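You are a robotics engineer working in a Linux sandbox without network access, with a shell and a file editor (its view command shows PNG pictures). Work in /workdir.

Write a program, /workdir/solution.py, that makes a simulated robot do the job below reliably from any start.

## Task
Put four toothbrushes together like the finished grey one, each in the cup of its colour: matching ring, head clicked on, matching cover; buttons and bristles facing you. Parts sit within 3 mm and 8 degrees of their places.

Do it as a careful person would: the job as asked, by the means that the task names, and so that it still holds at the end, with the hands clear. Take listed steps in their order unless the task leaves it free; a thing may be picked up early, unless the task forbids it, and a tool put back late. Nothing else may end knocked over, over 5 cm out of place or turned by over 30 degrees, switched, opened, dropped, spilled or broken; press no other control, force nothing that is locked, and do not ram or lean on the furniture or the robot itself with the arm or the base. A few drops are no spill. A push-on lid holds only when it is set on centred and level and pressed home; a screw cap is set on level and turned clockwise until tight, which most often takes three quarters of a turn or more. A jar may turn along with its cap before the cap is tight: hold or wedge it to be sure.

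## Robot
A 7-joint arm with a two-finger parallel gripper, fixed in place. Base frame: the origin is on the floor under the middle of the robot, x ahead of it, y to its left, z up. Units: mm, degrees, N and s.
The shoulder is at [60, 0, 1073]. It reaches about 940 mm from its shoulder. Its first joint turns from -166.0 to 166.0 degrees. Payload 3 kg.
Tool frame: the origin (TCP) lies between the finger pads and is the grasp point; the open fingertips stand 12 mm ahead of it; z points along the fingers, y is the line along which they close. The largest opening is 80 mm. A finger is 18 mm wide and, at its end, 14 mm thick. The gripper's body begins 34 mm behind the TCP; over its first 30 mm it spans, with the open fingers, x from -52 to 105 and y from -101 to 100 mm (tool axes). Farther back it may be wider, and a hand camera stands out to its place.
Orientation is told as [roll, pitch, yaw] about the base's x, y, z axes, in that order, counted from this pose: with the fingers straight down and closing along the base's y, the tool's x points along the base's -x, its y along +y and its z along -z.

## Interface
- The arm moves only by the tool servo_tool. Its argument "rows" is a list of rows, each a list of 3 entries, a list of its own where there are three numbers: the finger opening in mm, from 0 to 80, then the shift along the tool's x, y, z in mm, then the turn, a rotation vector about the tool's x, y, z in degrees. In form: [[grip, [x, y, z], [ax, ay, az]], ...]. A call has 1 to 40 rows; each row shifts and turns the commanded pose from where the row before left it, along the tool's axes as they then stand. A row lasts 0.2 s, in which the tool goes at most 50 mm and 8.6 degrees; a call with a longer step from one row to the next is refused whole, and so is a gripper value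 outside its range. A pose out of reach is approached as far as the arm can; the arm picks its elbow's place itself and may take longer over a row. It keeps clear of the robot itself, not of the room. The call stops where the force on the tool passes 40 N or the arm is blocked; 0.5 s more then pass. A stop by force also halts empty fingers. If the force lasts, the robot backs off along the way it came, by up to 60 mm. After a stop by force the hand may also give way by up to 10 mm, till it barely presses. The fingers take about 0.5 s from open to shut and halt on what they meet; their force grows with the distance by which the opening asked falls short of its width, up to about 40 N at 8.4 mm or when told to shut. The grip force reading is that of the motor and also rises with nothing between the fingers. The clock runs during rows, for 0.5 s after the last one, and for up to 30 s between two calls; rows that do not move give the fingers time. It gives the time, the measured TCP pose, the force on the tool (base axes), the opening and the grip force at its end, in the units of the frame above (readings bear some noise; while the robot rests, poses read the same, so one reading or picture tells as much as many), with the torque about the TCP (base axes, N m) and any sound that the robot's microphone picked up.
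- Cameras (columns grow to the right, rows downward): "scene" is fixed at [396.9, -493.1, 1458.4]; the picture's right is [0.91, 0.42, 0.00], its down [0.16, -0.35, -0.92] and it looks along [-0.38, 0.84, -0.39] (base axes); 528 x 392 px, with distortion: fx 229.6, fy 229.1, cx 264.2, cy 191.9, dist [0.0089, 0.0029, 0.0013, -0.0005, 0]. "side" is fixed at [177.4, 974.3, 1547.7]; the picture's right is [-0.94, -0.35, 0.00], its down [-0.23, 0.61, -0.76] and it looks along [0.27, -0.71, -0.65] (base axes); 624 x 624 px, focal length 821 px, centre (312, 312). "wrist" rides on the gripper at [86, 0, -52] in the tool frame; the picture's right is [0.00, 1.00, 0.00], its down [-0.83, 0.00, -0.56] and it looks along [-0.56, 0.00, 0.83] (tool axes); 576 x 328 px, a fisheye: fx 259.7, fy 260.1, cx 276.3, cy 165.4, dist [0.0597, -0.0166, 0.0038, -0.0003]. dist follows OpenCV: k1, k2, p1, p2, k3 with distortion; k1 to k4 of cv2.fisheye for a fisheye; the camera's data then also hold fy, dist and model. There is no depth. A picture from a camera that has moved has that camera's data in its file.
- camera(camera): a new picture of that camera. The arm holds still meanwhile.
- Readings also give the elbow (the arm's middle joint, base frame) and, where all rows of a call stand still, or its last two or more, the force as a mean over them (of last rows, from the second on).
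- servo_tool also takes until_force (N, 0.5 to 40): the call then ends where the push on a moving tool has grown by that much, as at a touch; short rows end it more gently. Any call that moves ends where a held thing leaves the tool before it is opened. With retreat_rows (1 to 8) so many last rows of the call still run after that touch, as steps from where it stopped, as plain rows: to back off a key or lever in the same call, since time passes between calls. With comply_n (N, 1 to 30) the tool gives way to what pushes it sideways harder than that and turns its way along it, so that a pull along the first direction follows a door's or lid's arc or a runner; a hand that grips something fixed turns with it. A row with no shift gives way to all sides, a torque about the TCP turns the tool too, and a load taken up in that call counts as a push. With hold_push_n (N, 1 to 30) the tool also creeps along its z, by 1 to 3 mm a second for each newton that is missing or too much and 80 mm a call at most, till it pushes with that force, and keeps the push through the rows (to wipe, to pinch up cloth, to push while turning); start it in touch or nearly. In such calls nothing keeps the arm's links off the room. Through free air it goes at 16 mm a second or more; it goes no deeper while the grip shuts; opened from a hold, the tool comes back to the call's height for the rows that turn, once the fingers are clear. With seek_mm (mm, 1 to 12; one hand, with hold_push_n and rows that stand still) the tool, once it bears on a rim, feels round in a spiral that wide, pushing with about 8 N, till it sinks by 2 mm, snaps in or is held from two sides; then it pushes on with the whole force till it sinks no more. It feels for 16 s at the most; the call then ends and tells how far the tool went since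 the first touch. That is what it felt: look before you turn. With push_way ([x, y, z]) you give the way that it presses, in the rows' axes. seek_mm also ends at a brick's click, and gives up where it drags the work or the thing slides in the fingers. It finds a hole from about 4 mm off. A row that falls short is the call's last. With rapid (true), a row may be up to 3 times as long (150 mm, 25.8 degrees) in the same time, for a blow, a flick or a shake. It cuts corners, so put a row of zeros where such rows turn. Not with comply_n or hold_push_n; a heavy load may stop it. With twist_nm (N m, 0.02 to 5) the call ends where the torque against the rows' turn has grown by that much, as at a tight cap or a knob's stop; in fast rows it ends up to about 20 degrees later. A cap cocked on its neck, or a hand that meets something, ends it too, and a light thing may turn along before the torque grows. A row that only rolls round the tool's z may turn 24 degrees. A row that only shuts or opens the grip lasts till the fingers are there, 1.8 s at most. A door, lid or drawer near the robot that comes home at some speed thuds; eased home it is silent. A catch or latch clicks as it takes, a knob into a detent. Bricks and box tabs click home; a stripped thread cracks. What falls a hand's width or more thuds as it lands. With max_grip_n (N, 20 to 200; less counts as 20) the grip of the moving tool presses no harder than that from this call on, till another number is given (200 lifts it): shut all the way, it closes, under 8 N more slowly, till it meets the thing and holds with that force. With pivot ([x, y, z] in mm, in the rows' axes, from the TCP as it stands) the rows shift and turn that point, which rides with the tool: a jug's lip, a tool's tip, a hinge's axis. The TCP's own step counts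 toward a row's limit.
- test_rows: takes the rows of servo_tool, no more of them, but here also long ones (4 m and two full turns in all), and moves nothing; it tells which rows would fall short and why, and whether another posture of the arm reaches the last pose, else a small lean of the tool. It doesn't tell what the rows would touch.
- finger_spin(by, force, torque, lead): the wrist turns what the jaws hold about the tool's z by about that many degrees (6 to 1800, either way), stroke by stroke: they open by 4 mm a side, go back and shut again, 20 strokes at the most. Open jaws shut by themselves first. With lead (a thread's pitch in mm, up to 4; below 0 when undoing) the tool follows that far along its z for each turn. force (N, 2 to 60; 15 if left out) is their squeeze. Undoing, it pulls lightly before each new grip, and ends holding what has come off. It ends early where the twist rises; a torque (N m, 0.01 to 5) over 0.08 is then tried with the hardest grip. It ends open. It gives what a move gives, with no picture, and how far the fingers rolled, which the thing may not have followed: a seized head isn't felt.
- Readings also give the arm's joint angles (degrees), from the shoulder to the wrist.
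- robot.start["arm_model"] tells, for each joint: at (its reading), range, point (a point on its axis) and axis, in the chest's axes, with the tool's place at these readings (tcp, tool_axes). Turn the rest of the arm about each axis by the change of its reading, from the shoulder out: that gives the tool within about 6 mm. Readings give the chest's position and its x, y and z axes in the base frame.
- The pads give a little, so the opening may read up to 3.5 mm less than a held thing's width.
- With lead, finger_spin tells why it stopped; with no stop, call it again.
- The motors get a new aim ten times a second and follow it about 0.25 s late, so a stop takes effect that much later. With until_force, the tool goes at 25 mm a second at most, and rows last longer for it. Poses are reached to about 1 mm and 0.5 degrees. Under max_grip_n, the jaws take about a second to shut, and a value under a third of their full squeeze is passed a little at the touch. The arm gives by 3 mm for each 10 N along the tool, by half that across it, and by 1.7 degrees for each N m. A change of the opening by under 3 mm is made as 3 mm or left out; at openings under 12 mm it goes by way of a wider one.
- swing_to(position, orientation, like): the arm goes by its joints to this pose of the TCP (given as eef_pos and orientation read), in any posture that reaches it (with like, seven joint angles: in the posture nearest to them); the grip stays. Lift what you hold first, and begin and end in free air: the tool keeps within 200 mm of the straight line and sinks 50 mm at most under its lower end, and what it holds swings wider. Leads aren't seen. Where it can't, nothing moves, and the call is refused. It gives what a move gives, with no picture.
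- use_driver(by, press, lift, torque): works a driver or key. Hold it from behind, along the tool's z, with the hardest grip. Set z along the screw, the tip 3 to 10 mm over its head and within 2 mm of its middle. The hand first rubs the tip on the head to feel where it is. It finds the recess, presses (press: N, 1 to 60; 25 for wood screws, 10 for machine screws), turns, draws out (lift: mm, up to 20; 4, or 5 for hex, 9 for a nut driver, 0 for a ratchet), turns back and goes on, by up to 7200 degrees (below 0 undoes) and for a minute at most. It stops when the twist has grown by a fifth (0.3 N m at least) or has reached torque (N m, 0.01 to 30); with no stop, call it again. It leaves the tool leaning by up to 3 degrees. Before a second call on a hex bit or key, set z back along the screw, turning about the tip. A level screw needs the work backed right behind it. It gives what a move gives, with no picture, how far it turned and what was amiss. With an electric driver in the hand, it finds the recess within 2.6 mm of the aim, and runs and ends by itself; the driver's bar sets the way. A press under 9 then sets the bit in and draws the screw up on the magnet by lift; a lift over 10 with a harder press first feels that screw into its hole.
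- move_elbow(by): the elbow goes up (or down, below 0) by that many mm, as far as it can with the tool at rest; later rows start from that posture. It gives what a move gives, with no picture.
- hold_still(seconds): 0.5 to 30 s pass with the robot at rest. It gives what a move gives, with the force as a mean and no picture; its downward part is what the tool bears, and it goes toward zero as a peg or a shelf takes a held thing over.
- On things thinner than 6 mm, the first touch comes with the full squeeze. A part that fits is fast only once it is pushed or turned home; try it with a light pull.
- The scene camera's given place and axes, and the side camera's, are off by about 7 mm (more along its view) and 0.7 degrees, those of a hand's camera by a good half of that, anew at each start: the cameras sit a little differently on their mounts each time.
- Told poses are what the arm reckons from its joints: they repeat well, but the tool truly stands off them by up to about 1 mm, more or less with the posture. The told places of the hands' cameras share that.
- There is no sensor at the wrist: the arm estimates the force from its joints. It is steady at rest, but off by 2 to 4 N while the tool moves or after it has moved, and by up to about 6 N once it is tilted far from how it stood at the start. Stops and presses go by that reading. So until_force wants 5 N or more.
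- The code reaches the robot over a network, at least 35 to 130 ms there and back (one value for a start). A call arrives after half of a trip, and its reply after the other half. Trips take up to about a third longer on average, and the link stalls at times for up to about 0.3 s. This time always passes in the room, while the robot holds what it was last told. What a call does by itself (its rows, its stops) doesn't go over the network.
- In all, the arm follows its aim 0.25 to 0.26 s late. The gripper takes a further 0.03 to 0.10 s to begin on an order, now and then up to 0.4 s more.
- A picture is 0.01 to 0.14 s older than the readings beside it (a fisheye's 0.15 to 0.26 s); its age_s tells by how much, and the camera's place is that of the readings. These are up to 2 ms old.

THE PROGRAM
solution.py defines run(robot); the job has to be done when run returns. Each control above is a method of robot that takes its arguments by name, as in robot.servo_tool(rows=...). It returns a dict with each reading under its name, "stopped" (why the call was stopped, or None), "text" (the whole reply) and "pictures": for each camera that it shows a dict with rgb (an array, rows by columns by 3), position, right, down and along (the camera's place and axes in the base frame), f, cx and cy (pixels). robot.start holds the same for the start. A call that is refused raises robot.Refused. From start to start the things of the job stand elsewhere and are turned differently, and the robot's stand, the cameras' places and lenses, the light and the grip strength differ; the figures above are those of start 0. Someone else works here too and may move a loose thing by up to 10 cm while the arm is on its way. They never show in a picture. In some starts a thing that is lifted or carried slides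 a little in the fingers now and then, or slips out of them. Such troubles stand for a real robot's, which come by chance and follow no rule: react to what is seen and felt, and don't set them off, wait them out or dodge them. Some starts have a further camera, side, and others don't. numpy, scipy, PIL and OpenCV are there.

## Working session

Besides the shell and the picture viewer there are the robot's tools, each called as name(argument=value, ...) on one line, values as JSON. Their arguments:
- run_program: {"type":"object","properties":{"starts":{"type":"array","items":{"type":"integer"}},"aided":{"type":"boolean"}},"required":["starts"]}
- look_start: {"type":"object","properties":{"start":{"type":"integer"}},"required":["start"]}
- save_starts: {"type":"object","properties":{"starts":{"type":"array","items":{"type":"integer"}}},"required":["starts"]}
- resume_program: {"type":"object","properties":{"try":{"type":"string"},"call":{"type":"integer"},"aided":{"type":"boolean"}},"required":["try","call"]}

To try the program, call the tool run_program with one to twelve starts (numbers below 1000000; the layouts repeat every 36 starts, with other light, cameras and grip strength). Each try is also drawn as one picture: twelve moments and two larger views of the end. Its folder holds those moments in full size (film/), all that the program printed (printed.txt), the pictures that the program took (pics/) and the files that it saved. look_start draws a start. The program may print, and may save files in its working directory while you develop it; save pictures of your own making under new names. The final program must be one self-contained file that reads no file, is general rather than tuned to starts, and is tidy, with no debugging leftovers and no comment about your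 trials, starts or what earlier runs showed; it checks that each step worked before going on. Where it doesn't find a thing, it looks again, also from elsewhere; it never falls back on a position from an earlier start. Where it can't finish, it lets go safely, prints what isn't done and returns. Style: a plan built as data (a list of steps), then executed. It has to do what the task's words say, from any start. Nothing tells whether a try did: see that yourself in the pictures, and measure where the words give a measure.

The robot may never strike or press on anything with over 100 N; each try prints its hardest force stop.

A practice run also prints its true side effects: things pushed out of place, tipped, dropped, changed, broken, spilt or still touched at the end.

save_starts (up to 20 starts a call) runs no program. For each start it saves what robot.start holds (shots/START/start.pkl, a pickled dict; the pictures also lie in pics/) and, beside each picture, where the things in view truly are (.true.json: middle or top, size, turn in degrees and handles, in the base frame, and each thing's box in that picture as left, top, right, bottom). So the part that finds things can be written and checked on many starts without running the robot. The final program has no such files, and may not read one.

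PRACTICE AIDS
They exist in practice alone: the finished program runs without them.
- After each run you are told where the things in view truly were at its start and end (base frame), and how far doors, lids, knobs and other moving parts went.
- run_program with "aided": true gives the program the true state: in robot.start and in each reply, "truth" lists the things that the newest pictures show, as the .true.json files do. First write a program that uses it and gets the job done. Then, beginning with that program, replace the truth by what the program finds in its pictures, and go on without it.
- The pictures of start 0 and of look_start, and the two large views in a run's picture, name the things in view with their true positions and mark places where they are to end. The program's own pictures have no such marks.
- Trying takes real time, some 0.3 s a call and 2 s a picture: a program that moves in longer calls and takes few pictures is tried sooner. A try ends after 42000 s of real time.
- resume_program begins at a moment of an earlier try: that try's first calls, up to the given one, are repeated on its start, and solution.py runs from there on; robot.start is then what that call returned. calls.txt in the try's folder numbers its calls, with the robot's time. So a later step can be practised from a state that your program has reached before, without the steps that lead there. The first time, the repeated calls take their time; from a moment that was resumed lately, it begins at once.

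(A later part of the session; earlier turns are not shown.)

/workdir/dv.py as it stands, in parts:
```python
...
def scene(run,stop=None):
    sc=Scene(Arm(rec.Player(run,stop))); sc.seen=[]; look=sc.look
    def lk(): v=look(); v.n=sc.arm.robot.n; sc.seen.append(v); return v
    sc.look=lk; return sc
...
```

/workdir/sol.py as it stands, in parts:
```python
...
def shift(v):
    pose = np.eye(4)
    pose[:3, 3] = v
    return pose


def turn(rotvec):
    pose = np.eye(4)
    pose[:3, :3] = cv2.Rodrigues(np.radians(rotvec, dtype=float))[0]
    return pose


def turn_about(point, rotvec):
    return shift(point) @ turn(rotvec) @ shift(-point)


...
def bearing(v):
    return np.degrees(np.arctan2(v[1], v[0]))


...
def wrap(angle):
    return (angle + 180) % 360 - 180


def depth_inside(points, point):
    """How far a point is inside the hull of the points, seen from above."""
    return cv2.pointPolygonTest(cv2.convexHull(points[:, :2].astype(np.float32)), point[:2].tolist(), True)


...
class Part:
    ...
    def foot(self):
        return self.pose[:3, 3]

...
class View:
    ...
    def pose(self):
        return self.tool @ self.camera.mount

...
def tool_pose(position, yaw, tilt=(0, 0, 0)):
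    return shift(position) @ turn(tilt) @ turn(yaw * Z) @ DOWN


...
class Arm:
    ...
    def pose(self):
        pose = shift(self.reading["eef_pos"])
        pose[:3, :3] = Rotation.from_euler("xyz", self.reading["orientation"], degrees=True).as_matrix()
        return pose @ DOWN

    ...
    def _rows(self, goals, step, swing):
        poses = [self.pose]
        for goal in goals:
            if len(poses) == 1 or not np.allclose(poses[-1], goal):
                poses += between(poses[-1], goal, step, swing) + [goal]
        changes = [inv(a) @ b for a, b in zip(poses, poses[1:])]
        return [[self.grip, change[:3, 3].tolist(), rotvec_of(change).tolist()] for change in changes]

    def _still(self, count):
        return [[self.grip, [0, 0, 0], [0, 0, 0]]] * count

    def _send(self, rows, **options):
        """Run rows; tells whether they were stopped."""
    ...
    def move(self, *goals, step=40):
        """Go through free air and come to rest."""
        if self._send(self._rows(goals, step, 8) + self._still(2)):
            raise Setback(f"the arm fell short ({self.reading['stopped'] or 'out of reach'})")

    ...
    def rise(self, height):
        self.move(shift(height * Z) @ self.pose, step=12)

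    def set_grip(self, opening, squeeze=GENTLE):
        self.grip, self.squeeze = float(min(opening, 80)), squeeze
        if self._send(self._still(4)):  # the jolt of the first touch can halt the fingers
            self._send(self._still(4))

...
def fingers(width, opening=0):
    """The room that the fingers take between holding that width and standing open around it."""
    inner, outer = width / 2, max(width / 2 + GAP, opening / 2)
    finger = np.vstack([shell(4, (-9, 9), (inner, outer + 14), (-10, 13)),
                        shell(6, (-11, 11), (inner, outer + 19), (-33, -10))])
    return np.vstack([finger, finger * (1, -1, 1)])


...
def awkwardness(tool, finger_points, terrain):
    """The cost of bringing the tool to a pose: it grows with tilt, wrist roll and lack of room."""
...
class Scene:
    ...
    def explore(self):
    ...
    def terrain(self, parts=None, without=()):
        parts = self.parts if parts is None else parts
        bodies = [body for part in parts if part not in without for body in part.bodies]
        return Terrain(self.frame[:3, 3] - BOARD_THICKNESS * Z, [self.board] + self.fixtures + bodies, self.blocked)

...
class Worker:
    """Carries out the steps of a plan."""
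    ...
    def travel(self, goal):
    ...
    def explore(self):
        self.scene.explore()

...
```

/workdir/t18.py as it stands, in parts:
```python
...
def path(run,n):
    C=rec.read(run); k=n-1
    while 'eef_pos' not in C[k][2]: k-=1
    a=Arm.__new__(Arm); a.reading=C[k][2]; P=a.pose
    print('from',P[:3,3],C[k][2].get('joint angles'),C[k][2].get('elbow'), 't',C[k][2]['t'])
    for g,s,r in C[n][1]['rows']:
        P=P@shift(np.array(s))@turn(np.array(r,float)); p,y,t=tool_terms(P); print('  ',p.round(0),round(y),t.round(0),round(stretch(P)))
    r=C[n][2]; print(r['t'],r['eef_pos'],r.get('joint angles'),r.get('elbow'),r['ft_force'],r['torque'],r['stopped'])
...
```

```bash
cd /workdir; head -1 exp.txt; tail -1 exp.txt; cat > e11.py <<'E'
import sys; sys.path.insert(0,'/workdir')
from sol import *
import json,traceback
def run(robot):
    sys.stdout=open('log.txt','w',buffering=1)
    try: go(robot)
    except Exception: print(traceback.format_exc())
def go(robot):
    out=open('cycles.txt','w',buffering=1)
    w=Worker(robot); a=w.arm; w.explore(); rng=np.random.default_rng(int(robot.start['pictures']['wrist']['rgb'].sum()))
    def tool(c,yaw,h,lean): return tool_pose(np.append(c[:2],c[2]+h),yaw)@turn(lean*Y)
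    def allowed(p,c,yaw0,T):
        return [(s,h,l) for s in (0,90,180,270) for h in (16,23) for l in (0,0,-4,4,-10,10)
                if abs(wrap(yaw0+s-70))<=90 and awkwardness(tool(c,yaw0+s,h,l),fingers(21),T)<12]
    cs=[(p,w.scene.terrain(without=[p])) for p in w.scene.loose if p.kind=='cover' and p.upright]
    p,T=max(cs,key=lambda x:len(allowed(x[0],x[0].foot,bearing(x[0].pose[:3,0]),x[1]))+min(depth_inside(w.scene.worktop,x[0].foot),50)/5)
    home=p.foot.copy(); c=home.copy(); yaw0=y_home=bearing(p.pose[:3,0]); A=allowed(p,c,yaw0,T); print(p,home,len(A))
    def truth():
        r=robot.camera(camera='wrist')
        return min([t for t in r['truth'] if 'cover' in t['name'] and 'centre' in t],key=lambda t:norm(t['centre']-c))
    a.grip=33.; spin=None; z0=None
    for block in range(12):
        s=sorted({x[0] for x in A})[block%len({x[0] for x in A})]
        width=17.5 if s%180 else 20.8
        w.travel(shift(40*Z)@tool(c,yaw0+s,20,0))
        t=truth(); z0=z0 or t['centre'][2]; c[:2]=t['centre'][:2]; yaw0+=(t['yaw']-yaw0+90)%180-90
        for k in range(16):
            B=[x for x in A if x[0]==s]; _,h,l=B[rng.integers(len(B))]; soft=int(rng.random()<.33)
            g=tool(c+rng.normal(0,.4,3),yaw0+s+rng.normal(0,1.2),h,l)
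            a.grip=width+12; a._send(a._still(2)+a._rows([g],8,8)+a._still(1))
            before=a.pose; stops=[]
            for grip in ([width-2,0.] if soft else [0.]):
                a.grip=grip
                if a._send(a._still(3)): stops.append(a.reading['stopped'][55:70]); a._send(a._still(3))
            t=truth(); d=(np.array(t['centre'])-np.append(c[:2],z0))@turn((yaw0+s)*Z)[:3,:3]
            print(json.dumps([block,k,width,h,l,soft,a.opening,d.round(1).tolist(),t['tilt'],stops,((before[:3,3]-c)@turn((yaw0+s)*Z)[:3,:3]).round(1).tolist()]),file=out)
            c[:2]=t['centre'][:2]; yaw0+=(t['yaw']-yaw0+90)%180-90
            if norm(c-home)>5 or abs(yaw0-y_home)>6 or abs(d[2])>1 or t['tilt']>2:
                a.move(shift(3*Z)@a.pose,shift(home-c+(1-d[2])*Z)@turn_about(c,(y_home-yaw0)*Z)@a.pose,step=6); a.set_grip(width+12)
                c=home.copy(); t=truth(); c[:2]=t['centre'][:2]; yaw0=y_home+(t['yaw']-y_home+90)%180-90
                if t['tilt']>5: print('tipped'); return
        a.set_grip(33); a.rise(40)
E
cp e11.py solution.py
```

```text
[1017.7, [266.0, 494.4, 885.8], [0.4, 0.0, 122.7], [0.4, -1.0, 1.7], [0.09, 0.13, 0.03], 18.5, 6.0, 'stopped in row 1: the force on the tool passed its limit at 168 N (the readings are from after the stop); the commanded pose is now the measured one', None]
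[(' cover', [304.0, 475.0, 882.0], 122.0, 0), (' cover', [266.0, 495.0, 885.0], 33.0, 6), (' cover', [595.0, 277.0, 1092.0], 135.0, 2), (' cover', [629.0, 240.0, 1092.0], 135.0, 3)]
```

run_program(starts=[3034,3036,3040,3046,3054,3057], aided=true)

```text
start 3034: the program ran to its end; ended at 101 s after 55 calls; force stops 0; side effects: tb cover blue is still touched; picture: runs/055_start3034/film.png
truly, at the start (base frame, mm): toothbrush handle middle [503.0, 541.0, 950.0], turned -45.0 degrees; marker ring middle [681.0, 405.0, 864.0], turned 20.0 degrees; bristle cover middle [400.0, 436.0, 882.0], turned 134.0 degrees; toothbrush handle middle [463.0, 581.0, 950.0], turned -45.0 degrees; marker ring middle [426.0, 325.0, 864.0], turned 30.0 degrees; bristle cover middle [359.0, 526.0, 882.0], turned 50.0 degrees; toothbrush handle middle [424.0, 620.0, 950.0], turned -45.0 degrees; marker ring middle [456.0, 438.0, 872.0], turned -166.0 degrees; bristle cover middle [495.0, 421.0, 882.0], turned 30.0 degrees; toothbrush handle middle [542.0, 501.0, 950.0], turned -45.0 degrees; marker ring middle [268.0, 496.0, 864.0], turned 116.0 degrees; bristle cover middle [483.0, 320.0, 874.0], turned 41.0 degrees; brush head middle [385.0, 582.0, 910.0], turned -45.0 degrees; brush head middle [425.0, 542.0, 910.0], turned -45.0 degrees; brush head middle [464.0, 502.0, 910.0], turned -45.0 degrees; brush head middle [504.0, 463.0, 910.0], turned -45.0 degrees
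truly, at the end (base frame, mm): toothbrush handle middle [503.0, 541.0, 950.0], turned -45.0 degrees; marker ring middle [681.0, 405.0, 864.0], turned 20.0 degrees; bristle cover middle [400.0, 436.0, 882.0], turned 134.0 degrees; toothbrush handle middle [463.0, 581.0, 950.0], turned -45.0 degrees; marker ring middle [426.0, 325.0, 864.0], turned 30.0 degrees; bristle cover middle [359.0, 526.0, 882.0], turned 50.0 degrees; toothbrush handle middle [424.0, 620.0, 950.0], turned -45.0 degrees; marker ring middle [456.0, 438.0, 872.0], turned -166.0 degrees; bristle cover middle [495.0, 421.0, 882.0], turned 30.0 degrees; toothbrush handle middle [542.0, 501.0, 950.0], turned -45.0 degrees; marker ring middle [268.0, 496.0, 864.0], turned 116.0 degrees; bristle cover middle [479.0, 326.0, 876.0], turned 41.0 degrees; brush head middle [385.0, 582.0, 910.0], turned -45.0 degrees; brush head middle [425.0, 542.0, 910.0], turned -45.0 degrees; brush head middle [464.0, 502.0, 910.0], turned -45.0 degrees; brush head middle [504.0, 463.0, 910.0], turned -45.0 degrees

start 3036: the program ran to its end; ended at 350 s after 258 calls; force stops 2, the hardest at 45 N; side effects: tb cover pink is still touched; picture: runs/055_start3036/film.png
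truly, at the start (base frame, mm): toothbrush handle middle [432.0, 470.0, 950.0], turned -45.0 degrees; marker ring middle [586.0, 368.0, 864.0], turned 72.0 degrees; bristle cover middle [247.0, 366.0, 874.0], turned -176.0 degrees; toothbrush handle middle [392.0, 510.0, 950.0], turned -45.0 degrees; marker ring middle [462.0, 226.0, 864.0], turned -107.0 degrees; bristle cover middle [397.0, 238.0, 874.0], turned -47.0 degrees; toothbrush handle middle [353.0, 549.0, 950.0], turned -45.0 degrees; marker ring middle [534.0, 382.0, 864.0], turned 38.0 degrees; bristle cover middle [355.0, 407.0, 882.0], turned 19.0 degrees; toothbrush handle middle [472.0, 431.0, 950.0], turned -45.0 degrees; marker ring middle [322.0, 367.0, 872.0], turned 76.0 degrees; bristle cover middle [205.0, 431.0, 874.0], turned 103.0 degrees; brush head middle [314.0, 511.0, 910.0], turned -45.0 degrees; brush head middle [354.0, 471.0, 910.0], turned -45.0 degrees; brush head middle [394.0, 432.0, 910.0], turned -45.0 degrees; brush head middle [433.0, 392.0, 910.0], turned -45.0 degrees
truly, at the end (base frame, mm): toothbrush handle middle [432.0, 470.0, 950.0], turned -45.0 degrees; marker ring middle [586.0, 368.0, 864.0], turned 72.0 degrees; bristle cover middle [247.0, 366.0, 874.0], turned -176.0 degrees; toothbrush handle middle [392.0, 510.0, 950.0], turned -45.0 degrees; marker ring middle [462.0, 226.0, 864.0], turned -107.0 degrees; bristle cover middle [396.0, 241.0, 875.0], turned -47.0 degrees; toothbrush handle middle [353.0, 549.0, 950.0], turned -45.0 degrees; marker ring middle [534.0, 382.0, 864.0], turned 38.0 degrees; bristle cover middle [355.0, 407.0, 882.0], turned 19.0 degrees; toothbrush handle middle [472.0, 431.0, 950.0], turned -45.0 degrees; marker ring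 middle [322.0, 367.0, 872.0], turned 76.0 degrees; bristle cover middle [205.0, 431.0, 874.0], turned 103.0 degrees; brush head middle [314.0, 511.0, 910.0], turned -45.0 degrees; brush head middle [354.0, 471.0, 910.0], turned -45.0 degrees; brush head middle [394.0, 432.0, 910.0], turned -45.0 degrees; brush head middle [433.0, 392.0, 910.0], turned -45.0 degrees

start 3040: the program ran to its end; ended at 1062 s after 784 calls; force stops 1, the hardest at 60 N; side effects: none; picture: runs/055_start3040/film.png
truly, at the start (base frame, mm): toothbrush handle middle [467.0, 576.0, 950.0], turned -45.0 degrees; marker ring middle [331.0, 496.0, 872.0], turned 85.0 degrees; bristle cover middle [429.0, 390.0, 874.0], turned 29.0 degrees; toothbrush handle middle [428.0, 616.0, 950.0], turned -45.0 degrees; marker ring middle [388.0, 456.0, 872.0], turned 128.0 degrees; bristle cover middle [344.0, 419.0, 874.0], turned -33.0 degrees; toothbrush handle middle [388.0, 656.0, 950.0], turned -45.0 degrees; marker ring middle [463.0, 351.0, 864.0], turned -47.0 degrees; bristle cover middle [312.0, 634.0, 874.0], turned 27.0 degrees; toothbrush handle middle [507.0, 537.0, 950.0], turned -45.0 degrees; marker ring middle [270.0, 594.0, 864.0], turned 36.0 degrees; bristle cover middle [351.0, 547.0, 882.0], turned -5.0 degrees; brush head middle [349.0, 617.0, 910.0], turned -45.0 degrees; brush head middle [389.0, 578.0, 910.0], turned -45.0 degrees; brush head middle [429.0, 538.0, 910.0], turned -45.0 degrees; brush head middle [468.0, 498.0, 910.0], turned -45.0 degrees
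truly, at the end (base frame, mm): toothbrush handle middle [467.0, 577.0, 950.0], turned -45.0 degrees; marker ring middle [331.0, 496.0, 872.0], turned 85.0 degrees; bristle cover middle [427.0, 390.0, 874.0], turned 30.0 degrees; toothbrush handle middle [428.0, 617.0, 950.0], turned -45.0 degrees; marker ring middle [388.0, 457.0, 872.0], turned 128.0 degrees; bristle cover middle [344.0, 419.0, 874.0], turned -33.0 degrees; toothbrush handle middle [388.0, 657.0, 950.0], turned -45.0 degrees; marker ring middle [463.0, 351.0, 864.0], turned -47.0 degrees; bristle cover middle [311.0, 635.0, 874.0], turned 28.0 degrees; toothbrush handle middle [507.0, 538.0, 950.0], turned -45.0 degrees; marker ring middle [270.0, 594.0, 864.0], turned 36.0 degrees; bristle cover middle [350.0, 548.0, 882.0], turned -5.0 degrees; brush head middle [350.0, 618.0, 910.0], turned -45.0 degrees; brush head middle [389.0, 578.0, 910.0], turned -45.0 degrees; brush head middle [429.0, 539.0, 910.0], turned -45.0 degrees; brush head middle [468.0, 499.0, 910.0], turned -45.0 degrees

start 3046: the program ran to its end; ended at 102 s after 55 calls; force stops 0; side effects: tb cover yellow is still touched; picture: runs/055_start3046/film.png
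truly, at the start (base frame, mm): toothbrush handle middle [432.0, 470.0, 950.0], turned -45.0 degrees; marker ring middle [255.0, 358.0, 864.0], turned 10.0 degrees; bristle cover middle [301.0, 322.0, 874.0], turned 19.0 degrees; toothbrush handle middle [392.0, 510.0, 950.0], turned -45.0 degrees; marker ring middle [344.0, 390.0, 872.0], turned 102.0 degrees; bristle cover middle [561.0, 388.0, 874.0], turned 15.0 degrees; toothbrush handle middle [353.0, 549.0, 950.0], turned -45.0 degrees; marker ring middle [272.0, 483.0, 872.0], turned 163.0 degrees; bristle cover middle [465.0, 210.0, 874.0], turned -137.0 degrees; toothbrush handle middle [472.0, 431.0, 950.0], turned -45.0 degrees; marker ring middle [192.0, 443.0, 864.0], turned 95.0 degrees; bristle cover middle [429.0, 273.0, 874.0], turned 7.0 degrees; brush head middle [314.0, 511.0, 910.0], turned -45.0 degrees; brush head middle [354.0, 471.0, 910.0], turned -45.0 degrees; brush head middle [394.0, 432.0, 910.0], turned -45.0 degrees; brush head middle [433.0, 392.0, 910.0], turned -45.0 degrees
truly, at the end (base frame, mm): toothbrush handle middle [432.0, 470.0, 950.0], turned -45.0 degrees; marker ring middle [255.0, 358.0, 864.0], turned 10.0 degrees; bristle cover middle [301.0, 322.0, 874.0], turned 19.0 degrees; toothbrush handle middle [392.0, 510.0, 950.0], turned -45.0 degrees; marker ring middle [344.0, 390.0, 872.0], turned 102.0 degrees; bristle cover middle [561.0, 388.0, 874.0], turned 15.0 degrees; toothbrush handle middle [353.0, 549.0, 950.0], turned -45.0 degrees; marker ring middle [272.0, 483.0, 872.0], turned 163.0 degrees; bristle cover middle [469.0, 205.0, 876.0], turned -137.0 degrees; toothbrush handle middle [472.0, 431.0, 950.0], turned -45.0 degrees; marker ring middle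 [192.0, 443.0, 864.0], turned 95.0 degrees; bristle cover middle [429.0, 273.0, 874.0], turned 7.0 degrees; brush head middle [314.0, 511.0, 910.0], turned -45.0 degrees; brush head middle [354.0, 471.0, 910.0], turned -45.0 degrees; brush head middle [394.0, 432.0, 910.0], turned -45.0 degrees; brush head middle [433.0, 392.0, 910.0], turned -45.0 degrees

start 3054: the program ran to its end; ended at 1052 s after 769 calls; force stops 4, the hardest at 40 N; side effects: none; picture: runs/055_start3054/film.png
truly, at the start (base frame, mm): toothbrush handle middle [503.0, 470.0, 950.0], turned -45.0 degrees; marker ring middle [356.0, 331.0, 864.0], turned 32.0 degrees; bristle cover middle [438.0, 378.0, 882.0], turned -166.0 degrees; toothbrush handle middle [463.0, 510.0, 950.0], turned -45.0 degrees; marker ring middle [454.0, 318.0, 872.0], turned -174.0 degrees; bristle cover middle [378.0, 375.0, 882.0], turned 175.0 degrees; toothbrush handle middle [424.0, 549.0, 950.0], turned -45.0 degrees; marker ring middle [316.0, 499.0, 864.0], turned 25.0 degrees; bristle cover middle [284.0, 421.0, 874.0], turned -136.0 degrees; toothbrush handle middle [542.0, 431.0, 950.0], turned -45.0 degrees; marker ring middle [650.0, 345.0, 864.0], turned -5.0 degrees; bristle cover middle [377.0, 558.0, 874.0], turned 41.0 degrees; brush head middle [385.0, 511.0, 910.0], turned -45.0 degrees; brush head middle [425.0, 471.0, 910.0], turned -45.0 degrees; brush head middle [464.0, 432.0, 910.0], turned -45.0 degrees; brush head middle [504.0, 392.0, 910.0], turned -45.0 degrees
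truly, at the end (base frame, mm): toothbrush handle middle [503.0, 470.0, 950.0], turned -45.0 degrees; marker ring middle [356.0, 331.0, 864.0], turned 32.0 degrees; bristle cover middle [439.0, 378.0, 882.0], turned -165.0 degrees; toothbrush handle middle [463.0, 510.0, 950.0], turned -45.0 degrees; marker ring middle [454.0, 318.0, 872.0], turned -174.0 degrees; bristle cover middle [379.0, 376.0, 882.0], turned 178.0 degrees; toothbrush handle middle [424.0, 549.0, 950.0], turned -45.0 degrees; marker ring middle [316.0, 499.0, 864.0], turned 25.0 degrees; bristle cover middle [284.0, 421.0, 874.0], turned -136.0 degrees; toothbrush handle middle [542.0, 431.0, 950.0], turned -45.0 degrees; marker ring middle [650.0, 345.0, 864.0], turned -5.0 degrees; bristle cover middle [377.0, 558.0, 874.0], turned 41.0 degrees; brush head middle [385.0, 511.0, 910.0], turned -45.0 degrees; brush head middle [425.0, 471.0, 910.0], turned -43.0 degrees; brush head middle [464.0, 432.0, 910.0], turned -45.0 degrees; brush head middle [504.0, 392.0, 910.0], turned -45.0 degrees

start 3057: the program ran to its end; ended at 1075 s after 828 calls; force stops 1, the hardest at 40 N; side effects: tb cover blue on the floor; tb handle blue is still touched; picture: runs/055_start3057/film.png
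truly, at the start (base frame, mm): toothbrush handle middle [538.0, 576.0, 950.0], turned -45.0 degrees; marker ring middle [688.0, 482.0, 864.0], turned 141.0 degrees; bristle cover middle [491.0, 342.0, 874.0], turned 55.0 degrees; toothbrush handle middle [499.0, 616.0, 950.0], turned -45.0 degrees; marker ring middle [491.0, 479.0, 872.0], turned -5.0 degrees; bristle cover middle [424.0, 482.0, 882.0], turned 42.0 degrees; toothbrush handle middle [459.0, 655.0, 950.0], turned -45.0 degrees; marker ring middle [586.0, 320.0, 864.0], turned -78.0 degrees; bristle cover middle [380.0, 542.0, 882.0], turned -43.0 degrees; toothbrush handle middle [578.0, 537.0, 950.0], turned -45.0 degrees; marker ring middle [311.0, 519.0, 864.0], turned -158.0 degrees; bristle cover middle [349.0, 480.0, 874.0], turned -160.0 degrees; brush head middle [420.0, 617.0, 910.0], turned -45.0 degrees; brush head middle [460.0, 577.0, 910.0], turned -45.0 degrees; brush head middle [500.0, 538.0, 910.0], turned -45.0 degrees; brush head middle [539.0, 498.0, 910.0], turned -45.0 degrees
truly, at the end (base frame, mm): toothbrush handle middle [523.0, 679.0, 950.0], turned -61.0 degrees; marker ring middle [688.0, 482.0, 864.0], turned 141.0 degrees; bristle cover middle [694.0, 205.0, 869.0], turned 104.0 degrees; toothbrush handle middle [495.0, 728.0, 950.0], turned -60.0 degrees; marker ring middle [451.0, 600.0, 872.0], turned -19.0 degrees; bristle cover middle [387.0, 618.0, 882.0], turned 28.0 degrees; toothbrush handle middle [467.0, 776.0, 950.0], turned -60.0 degrees; marker ring middle [631.0, 299.0, 864.0], turned 87.0 degrees; bristle cover middle [361.0, 687.0, 882.0], turned -58.0 degrees; toothbrush handle middle [551.0, 631.0, 951.0], turned -59.0 degrees; marker ring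 middle [311.0, 519.0, 864.0], turned -158.0 degrees; bristle cover middle [100.0, 277.0, 9.0], turned -96.0 degrees; brush head middle [420.0, 750.0, 910.0], turned -61.0 degrees; brush head middle [448.0, 701.0, 910.0], turned -60.0 degrees; brush head middle [475.0, 653.0, 910.0], turned -60.0 degrees; brush head middle [501.0, 611.0, 911.0], turned -79.0 degrees
```

```bash
cd /workdir; cp clean.py solution.py; cat > t89.py <<'E'
import sys,json,glob,collections
R=[(f[5:18],json.loads(l)) for a in sys.argv[1:] for f in sorted(glob.glob(f'runs/{a}*/cycles.txt')) for l in open(f)]
bad=lambda r: abs(r[7][0])>2.5 or abs(r[7][2])>1.5 or r[8]>3 or r[9] or abs(r[6]-r[2])>.9
print(len(R))
for f,r in R:
    if bad(r): print(f,r)
for key in (lambda r:r[2],lambda r:r[3],lambda r:abs(r[4]),lambda r:r[5]):
    N=collections.Counter(key(r) for _,r in R); B=collections.Counter(key(r) for _,r in R if bad(r)); print({k:f'{B[k]}/{N[k]}' for k in sorted(N)})
E
python t89.py 055; tail -qn2 runs/055*/log.txt | cut -c1-200
```

```text
636
055_start3034 [0, 2, 20.8, 16, 10, 0, 20.3, [-0.9, 2.0, 2.0], 9, [], [1.4, -0.1, 22.9]]
055_start3036 [0, 12, 20.8, 23, 4, 0, 20.6, [0.0, 0.0, 1.0], 4, [], [0.7, -0.1, 23.1]]
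055_start3036 [1, 12, 17.5, 23, 4, 0, 17.6, [-1.4, -0.0, 4.0], 8, [], [-0.7, -0.7, 23.2]]
055_start3036 [1, 15, 17.5, 16, 0, 0, 17.6, [2.8, 0.1, 1.0], 0, [], [0.1, -0.2, 16.1]]
055_start3036 [2, 0, 20.8, 23, 0, 1, 20.6, [2.8, 0.1, 1.0], 1, [], [-0.3, -0.4, 24.3]]
055_start3036 [2, 10, 20.8, 23, -4, 0, 20.6, [4.2, 1.5, 2.0], 4, [], [-0.6, 0.8, 22.5]]
055_start3036 [3, 0, 17.5, 23, 4, 0, 17.6, [0.0, 0.0, 2.0], 1, [], [-0.6, 0.1, 23.0]]
055_start3036 [3, 2, 17.5, 16, 0, 0, 17.6, [-2.8, -0.0, 1.0], 0, [], [0.1, -0.7, 15.8]]
055_start3036 [3, 3, 17.5, 23, -4, 0, 17.8, [2.1, 0.7, 1.0], 4, [], [0.5, -0.1, 23.5]]
055_start3036 [3, 4, 17.5, 16, -4, 0, 17.8, [2.8, 1.5, 1.0], 3, ['t at 45 N (the '], [-0.2, 0.8, 21.5]]
055_start3040 [2, 13, 20.8, 23, 0, 0, 20.6, [-2.8, -0.6, 1.0], 1, [], [-0.9, 0.1, 22.7]]
055_start3040 [3, 0, 17.5, 16, -4, 0, 17.7, [-4.5, 0.3, 1.0], 0, [], [-0.1, -0.1, 16.1]]
055_start3040 [4, 9, 20.8, 23, 10, 0, 20.6, [2.8, -1.2, 1.0], 0, [], [0.4, -0.1, 22.9]]
055_start3040 [7, 0, 17.5, 23, -10, 0, 17.7, [4.5, -0.1, 1.0], 1, [], [-0.5, 0.1, 22.0]]
055_start3040 [7, 12, 17.5, 23, -4, 0, 17.5, [0.9, -0.4, 1.0], 1, ['t at 60 N (the '], [-0.3, -0.2, 23.5]]
055_start3040 [9, 11, 17.5, 23, 4, 1, 17.7, [3.1, -0.6, 1.0], 0, [], [-0.8, -0.9, 22.7]]
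055_start3046 [0, 2, 20.8, 23, -10, 1, 20.7, [0.7, -0.7, 2.0], 10, [], [0.4, -0.8, 23.3]]
055_start3054 [1, 0, 17.5, 23, -10, 0, 17.6, [1.0, 0.1, 3.0], 1, ['t at 40 N (the '], [0.1, 0.5, 24.3]]
055_start3054 [3, 8, 17.5, 23, 0, 1, 17.6, [0.0, 0.0, 1.0], 0, ['t at 40 N (the '], [0.6, -0.7, 22.7]]
055_start3054 [3, 9, 17.5, 23, -10, 0, 17.6, [0.1, -1.0, 1.0], 0, ['t at 40 N (the '], [-0.7, -0.6, 23.3]]
055_start3054 [4, 10, 20.8, 23, 0, 0, 20.8, [1.0, 0.1, 2.0], 1, [], [-0.5, -0.2, 23.0]]
055_start3054 [5, 10, 17.5, 23, -4, 0, 17.6, [-8.0, -0.1, 2.0], 2, [], [-0.1, 0.7, 22.6]]
055_start3054 [6, 15, 20.8, 23, 0, 0, 20.8, [0.0, 0.0, 2.0], 1, [], [-0.4, -0.2, 22.6]]
055_start3054 [8, 4, 20.8, 23, 0, 0, 20.8, [0.0, 0.0, 2.0], 1, [], [-0.8, -0.0, 22.5]]
055_start3054 [9, 1, 17.5, 23, 0, 0, 17.6, [-2.0, -0.1, 3.0], 3, [], [-0.7, -0.0, 22.7]]
055_start3054 [9, 8, 17.5, 23, -10, 1, 17.6, [-3.0, -0.2, 1.0], 2, [], [0.2, 0.6, 23.3]]
055_start3054 [9, 9, 17.5, 23, 10, 1, 17.6, [5.0, 0.4, 3.0], 13, [], [-0.9, 0.2, 22.6]]
055_start3054 [11, 4, 17.5, 16, -4, 0, 17.6, [2.1, -0.7, 1.0], 0, ['t at 40 N (the '], [-1.1, -0.9, 15.9]]
055_start3057 [0, 5, 20.8, 16, -4, 0, 20.6, [-3.1, -0.8, 2.0], 4, [], [0.7, -0.3, 16.1]]
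055_start3057 [1, 2, 17.5, 23, 10, 0, 17.6, [0.0, 0.0, 2.0], 1, [], [-0.5, -1.5, 22.7]]
055_start3057 [1, 14, 17.5, 16, -4, 0, 17.8, [-4.4, -0.6, 3.0], 1, [], [0.2, -0.7, 15.9]]
055_start3057 [3, 1, 17.5, 16, -4, 0, 17.6, [4.4, 0.9, 2.0], 8, [], [0.3, 0.5, 14.9]]
055_start3057 [3, 3, 17.5, 16, 4, 1, 17.6, [1.7, 1.1, 2.0], 6, [], [-0.2, 0.3, 15.0]]
055_start3057 [3, 10, 17.5, 23, 10, 0, 17.6, [-1.4, 0.3, 2.0], 1, [], [-0.1, -0.6, 23.9]]
055_start3057 [3, 13, 17.5, 16, 0, 1, 17.1, [-17.8, 1.0, 1.0], 1, [], [0.4, 0.4, 14.5]]
055_start3057 [3, 14, 17.5, 16, 0, 1, 17.6, [-5.0, 0.3, 4.0], 23, [], [0.1, 0.3, 14.4]]
055_start3057 [5, 14, 17.5, 16, -4, 0, 0.0, [131.6, -83.1, 8.0], 0, [], [0.1, -0.1, 16.2]]
055_start3057 [5, 15, 17.5, 23, 0, 1, 0.0, [48.7, 57.1, 0.0], 0, [], [-4.4, 2.7, 16.3]]
055_start3057 [7, 6, 17.5, 16, -4, 0, 17.6, [0.6, -0.8, 2.0], 2, [], [-0.4, -1.0, 15.6]]
055_start3057 [7, 7, 17.5, 23, 0, 0, 17.6, [0.6, -0.8, 1.0], 1, ['t at 40 N (the '], [0.7, -0.6, 23.4]]
055_start3057 [8, 1, 20.8, 23, 0, 1, 20.6, [-3.0, -1.1, 1.0], 1, [], [-0.6, -0.5, 23.1]]
055_start3057 [9, 8, 17.5, 23, -10, 1, 17.8, [-5.0, 0.1, 3.0], 3, [], [1.0, -0.2, 23.3]]
055_start3057 [9, 10, 17.5, 16, 10, 1, 17.6, [0.8, 0.5, 2.0], 3, [], [0.6, -0.1, 17.6]]
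055_start3057 [11, 7, 17.5, 23, -10, 0, 17.6, [3.6, 0.2, 2.0], 2, [], [0.8, -0.1, 22.9]]
055_start3057 [11, 15, 17.5, 16, 4, 0, 0.0, [-245.7, -4.8, -5.0], 90, [], [-0.2, -0.4, 16.7]]
{17.5: '33/310', 20.8: '12/326'}
{16: '16/282', 23: '29/354'}
{0: '14/224', 4: '18/213', 10: '13/199'}
{0: '32/414', 1: '13/222'}
blue cover [484.28930464 319.90163955 859.48010794] 22
tipped
sol.Setback: the arm fell short (stopped in row 5: the force on the tool passed its limit at 40 N (the readings are from after the stop); the commanded pose is now the measured one)

   elbow 74 37
teal cover [428.49028274 390.4632429  859.47944283] 17
yellow cover [464.72633384 210.05529844 858.83135512] 22
tipped
pink cover [378.05479698 374.13431907 867.40068587] 22
teal cover [490.53853924 342.22051635 859.75593413] 24
tipped
```

```bash
cd /workdir && ls && grep -n "PINCHES" -r src | head -20 && diff clean.py solution.py && echo same
```

```text
__pycache__
bak
build.py
cal0.py
carries.pkl
clean.py
col.py
crop.py
devlib.py
devsolution.py
dv.py
e1.py
e10.py
e11.py
e2.py
e3.py
e4.py
e5.py
e6.py
e7.py
e8.py
e9.py
ed.py
ends
exp.py
exp.txt
fallen.pkl
fallen2.pkl
final.py
fing.py
fit0.py
hack_drop.py
layouts.pkl
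lg.py
lt.sh
m3.npy
mont.py
o1.txt
o2.txt
orth.py
peek.pkl
peek.py
peek2018.pkl
pics
pv.py
rec.py
resume.pkl
runs
sc3.pkl
sheet.py
shots
sol.py
solution.py
src
start0
summ.py
t1.py
t10.py
t11.py
t12.py
t13.py
t14.py
t15.py
t16.py
t17.py
t18.py
t19.py
t2.py
t20.py
t21.py
t22.py
t23.py
t24.py
t25.py
t26.py
t27.py
t3.py
t30.py
t31.py
t32.py
t33.py
t34.py
t35.py
t4.py
t40.py
t41.py
t42.py
t43.py
t44.py
t45.py
t46.py
t47.py
t48.py
t49.py
t5.py
t50.py
t51.py
t52.py
t53.py
t54.py
t55.py
t56.py
t57.py
t58.py
t59.py
t6.py
t60.py
t61.py
t62.py
t63.py
t64.py
t65.py
t66.py
t66.txt
t67.py
t68.py
t69.py
t7.py
t70.py
t71.py
t72.py
t73.py
t74.py
t75.py
t76.py
t77.py
t78.py
t79.py
t8.py
t80.py
t81.py
t82.py
t83.py
t84.py
t85.py
t86.py
t87.py
t88.py
t89.py
t9.py
tl.py
v
vis0.py
src/d_room.py:108:PINCHES = {
src/d_room.py:162:    yield from PINCHES[f"fallen {part.kind}" if part.fallen and not part.small else part.kind]
same
```

```bash
cd /workdir && cat src/d_room.py
```

```text
# ---------------------------------------------------------------- room for the hand

def shell(spacing, *ranges):
    """Points over the faces of a box."""
    points = box(*(np.linspace(low, high, int((high - low) / spacing) + 2) for low, high in ranges))
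    return points[((points == points[0]) | (points == points[-1])).any(1)]


HAND_BOXES = np.array([((-19, 19), (-101, 101), (-100, -33)),  # the gripper's body
                       ((-52, -19), (-17, 17), (-100, -43)),  # its plug
                       ((19, 72), (-16, 16), (-100, -69)),  # the camera's stalk
                       ((72, 102), (-15, 15), (-100, -46))])  # the camera
HAND = np.vstack([shell(7, *ranges) for ranges in HAND_BOXES]
                 + [lathe((30, -98), (40, -98), *((50, z) for z in range(-98, -260, -12)))])
FOREARM = shell(18, (-250, 50), (-58, 132), (-55, -20))
GAP = 6  # between an open finger and the part


def fingers(width, opening=0):
    """The room that the fingers take between holding that width and standing open around it."""
    inner, outer = width / 2, max(width / 2 + GAP, opening / 2)
    finger = np.vstack([shell(4, (-9, 9), (inner, outer + 14), (-10, 13)),
                        shell(6, (-11, 11), (inner, outer + 19), (-33, -10))])
    return np.vstack([finger, finger * (1, -1, 1)])


def forearm(tool):
    """The underside of the forearm and wrist, for the sways that the elbow usually takes."""
    points = []
    for sway in (-.22, .22):
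        wrist, elbow = wrist_and_elbow(tool, sway)
        ahead = unit(wrist - elbow)
        left = unit(np.cross(ahead, tool[:3, 2]))
        points.append(wrist + FOREARM @ np.array([ahead, left, np.cross(ahead, left)]))
    return np.vstack(points)


class Terrain:
    """The heights of all that stands on the worktop, mm by mm, widened by a few margins."""

    MARGINS = np.array([1, 2, 3, 5, 8, 11, 15])
    SPAN = 480  # from the middle to the edges

    def __init__(self, middle, bodies, blocked):
        self.corner, self.blocked = middle - self.SPAN, blocked
        heights = np.full((2 * self.SPAN,) * 2, middle[2], np.float32)
        for body in sorted(bodies, key=lambda body: body[:, 2].max()):
            outline = cv2.convexHull(np.rint(body - self.corner)[:, 1::-1].astype(np.int32))
            cv2.fillConvexPoly(heights, outline, body[:, 2].max())
        layers = [heights]
        for radius in np.diff(self.MARGINS, prepend=0):
            disc = cv2.getStructuringElement(cv2.MORPH_ELLIPSE, (2 * radius + 1,) * 2)
            layers.append(cv2.dilate(layers[-1], disc))
        self.layers = np.stack(layers[1:], -1)

    def gaps(self, points):
        """How far the lowest of the points is over the terrain, at each margin."""
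        cells = np.clip(np.rint(points - self.corner)[:, :2], 0, len(self.layers) - 1).astype(int)
        return (points[:, 2:] - self.layers[cells[:, 0], cells[:, 1]]).min(0)

    def clearance(self, tool, finger_points):
        """The margin that the hand keeps at a pose, and so on the way straight down to it.
        The fingertips may come down to what is under them."""
        kept = (self.gaps(apply(tool, finger_points)) > -2.5) & (self.gaps(apply(tool, HAND)) > self.MARGINS)
        return self.MARGINS[kept].max() if kept.any() and self.gaps(forearm(tool))[-2] > 0 else 0

    def failures(self, tool):
        """How often the hand was blocked on its way down to about this pose."""
        return sum(is_near(tool, shift((tool - pose)[2, 3] * Z) @ pose, 10, 25) for pose in self.blocked)

    def safe_height(self, tool, load):
        """The lowest height at which the tool, with the points `load`, keeps the widest margin."""
        points = np.vstack([apply(tool, load), apply(tool, HAND), forearm(tool)])
        return tool[2, 3] - self.gaps(points)[-1] + self.MARGINS[-1]

    def arch(self, start, goal, load):
        """The corners of the shortest arch over everything between two poses."""
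        way = [start] + between(start, goal, 8, 4)
        heights = np.array([max(self.safe_height(pose, load), pose[2, 3]) for pose in way])
        corners = [0]
        while corners[-1] < len(way) - 1:
            rises = heights[corners[-1] + 1:] - heights[corners[-1]]
            corners.append(corners[-1] + 1 + np.argmax((rises - 1) / np.arange(1, len(rises) + 1)))
        return [shift((heights[k] - way[k][2, 3]) * Z) @ way[k] for k in corners]

    def route(self, start, goal, load, front, worktop):
        """A short, low way between two poses that stays within reach and, if it can, over the
        worktop: direct, or round by the front."""
        best, least = None, np.inf
        for detour in (0, 70, 140):
            stops = [start] + [shift(detour * front) @ pose for pose in (start, goal) if detour] + [goal]
            corners = [corner for a, b in zip(stops, stops[1:]) for corner in self.arch(a, b, load)] + [goal]
            legs = np.diff([pose[:3, 3] for pose in [start] + corners], axis=0)
            beyond = max(max(stretch(pose) - 708, 260 - stretch(pose), 0) for pose in corners)
            overhang = sum(max(20 - depth_inside(worktop, pose[:3, 3]), 0) for pose in stops[1:-1])
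            cost = norm(legs, axis=1).sum() + abs(legs[:, 2]).sum() / 2 + 100 * beyond + 5 * overhang
            if cost < least:
                best, least = corners, cost
        return best


# ---------------------------------------------------------------- choosing grasps

# Where a part can be pinched: the TCP's pose in the part's frame before the hand leans about its
# closing axis, the width there, and a cost that is low where the pinch is deep and sure. A pinch
# that is not `exact` may turn the part, so it only serves to set it aside.
Pinch = namedtuple("Pinch", "pose width cost exact", defaults=(True,))
PINCHES = {
    "handle": [Pinch(tool_pose(height * Z, spin), width, cost) for spin in range(0, 360, 15)
               for height, width, cost in ((133.5, 23, 25), (116, 26.5, 3), (106, 27, 0))
               if height > 110 or abs(spin % 180 - 90) <= 45],
    "ring": [Pinch(tool_pose(4.5 * Z, spin), 19, 0) for spin in range(0, 360, 10)],
    "head": [Pinch(tool_pose(height * Z, spin), 12.5, (height - 68) + (spin - 90) / 10)
             for height in (68, 76) for spin in (90, 270)]
    + [Pinch(tool_pose((0, -4.5, 70), spin), 15.5, 25) for spin in (0, 180)],
    "fallen head": [Pinch(tool_pose(height * Z, spin), 22 if height > 60 else 14, ((height - 42) / 12) ** 2)
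                    for spin in (90, 270) for height in (3, 16, 31, 46, 72, 83)],
    "fallen handle": [Pinch(tool_pose(height * Z, spin), 27, ((height - 70) / 15) ** 2) for spin in (90, 270)
                      for height in (2, 20, 40, 65, 85, 106, 126)],
    "cover": [Pinch(tool_pose(height * Z, spin), 17.5 if spin % 180 else 20.8, (height - 16) / 2)
              for height in (16, 23) for spin in range(0, 360, 90)]
    + [Pinch(shift(14.4 * Z) @ turn(side * X), 28.8, 6) for side in (90, -90)],
}
Move = namedtuple("Move", "cost hold width exact goal")  # `hold` is the tool's pose in the part's frame
Goal = namedtuple("Goal", "cost pose")


def is_near(a, b, distance, angle):
    change = inv(a) @ b
    return norm(change[:3, 3]) < distance and norm(rotvec_of(change)) < angle


def tilt_cost(tool):
    return (np.degrees(np.arccos(np.clip(-tool[2, 2], -1, 1))) / 15) ** 2 if tool[2, 2] < .05 else np.inf


def awkwardness(tool, finger_points, terrain):
    """The cost of bringing the tool to a pose: it grows with tilt, wrist roll and lack of room."""
    if tilt_cost(tool) == np.inf or not comfortable(tool):
        return np.inf
    position, yaw, _ = tool_terms(tool)
    roll = yaw - bearing(position - SHOULDER) - MIDDLE_YAW / 2
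    room = terrain.clearance(tool, finger_points)
    return 40 / room + tilt_cost(tool) + (roll / 100) ** 2 + 25 * terrain.failures(tool) if room else np.inf


def leans(part, pinch):
    """The leans of the hand about its closing axis at which it stays clear of the part itself.
    A cover is not taken squarely across the pads, since it can wedge on one that way."""
    outline = np.vstack([np.linspace(body, body * (1, 1, 0) + body[:, 2].min() * Z, 8).reshape(-1, 3)
                         for body in part.shape.pieces + part.shape.extras])
    for lean in range(-180, 180, 10 if part.upright else 5):
        hold = pinch.pose @ turn(lean * Y)
        if (part.pose @ hold)[2, 2] < -.35 and not (part.kind == "cover" and 80 < abs(lean) < 100):
            points = apply(inv(hold), outline)[:, None]
            if not ((HAND_BOXES[..., 0] < points) & (points < HAND_BOXES[..., 1])).all(2).any():
                yield lean


def pinches(part):
    """The pinches of a part's kind and, for a small part, inexact ones from all sides."""
    yield from PINCHES[f"fallen {part.kind}" if part.fallen and not part.small else part.kind]
    for yaw in range(0, 360, 15) if part.small else ():
        tool = tool_pose(part.centre, yaw)
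        yield Pinch(inv(part.pose) @ tool, np.ptp(part.bodies[0] @ tool[:3, 1]), 10 if part.upright else 50, False)


def ways_to_pinch(part, pinch, aside, terrain):
    """The ways to make a pinch, some mm off its middle. The fingertips stay above the part's
    underside, and above low things beside it."""
    lowest = min(body[:, 2].min() for body in part.bodies)
    finger_points, middle = fingers(pinch.width), part.pose @ pinch.pose
    up = unit(Z - middle[:3, 1] * middle[2, 1])  # along the pads
    square = shift(aside * np.cross(up, middle[:3, 1])) @ middle
    for lean in leans(part, pinch) if up[2] > .8 else ():
        tips = apply(square @ turn(lean * Y), finger_points)
        least = max(0, lowest + .5 - tips[:, 2].min())
        for raised in np.unique(np.ceil(-2 - least - terrain.gaps(tips)[::2]).clip(0)):
            lift = (least + raised) / up[2]
            tool = shift(lift * up) @ square @ turn(lean * Y)
            on_pads = lift < 14 and not (aside and abs((inv(tool) @ middle)[0, 3]) > 7)
            if on_pads and (cost := awkwardness(tool, finger_points, terrain)) < np.inf:
                cost += pinch.cost + lift / 3 + raised + 3 * (lean != 0) + 2 * abs(aside)
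                yield Move(cost, inv(part.pose) @ tool, pinch.width, pinch.exact, None)


def picks(part, terrain):
    """The ways to take hold of a part where it is, the best first; off its middle if it is hemmed in."""
    found = []
    for asides in ((0,), (-5, 5)):
        if least_cost(found) > 30 and (part.small or asides == (0,)):
            found += [way for pinch in pinches(part) for aside in asides
                      for way in ways_to_pinch(part, pinch, aside, terrain)]
            found.sort(key=lambda way: way.cost)
    return found


def moves(ways, goals, terrain):
    """Those of the ways to take hold that also serve at one of the goals, the best first."""
    found, bound = [], np.inf
    for pick in ways:
        finger_points = fingers(pick.width)
        for goal in goals:
            cost, tool = pick.cost + goal.cost, goal.pose @ pick.hold
            if cost + tilt_cost(tool) < bound:
                found.append(pick._replace(cost=cost + awkwardness(tool, finger_points, terrain), goal=goal.pose))
                bound = min(bound, found[-1].cost)
    return sorted((move for move in found if move.cost < np.inf), key=lambda move: move.cost)


def least_cost(options):
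    return options[0].cost if options else np.inf


def seats(part, below):
    """All the poses in which a part sits right on the one below it."""
    spins = {"ring": range(0, 360, 15), "cover": (0, 180)}.get(part.kind, (0,))
    return [Goal(0, part.seat_on(below) @ turn(spin * Z)) for spin in spins]
```

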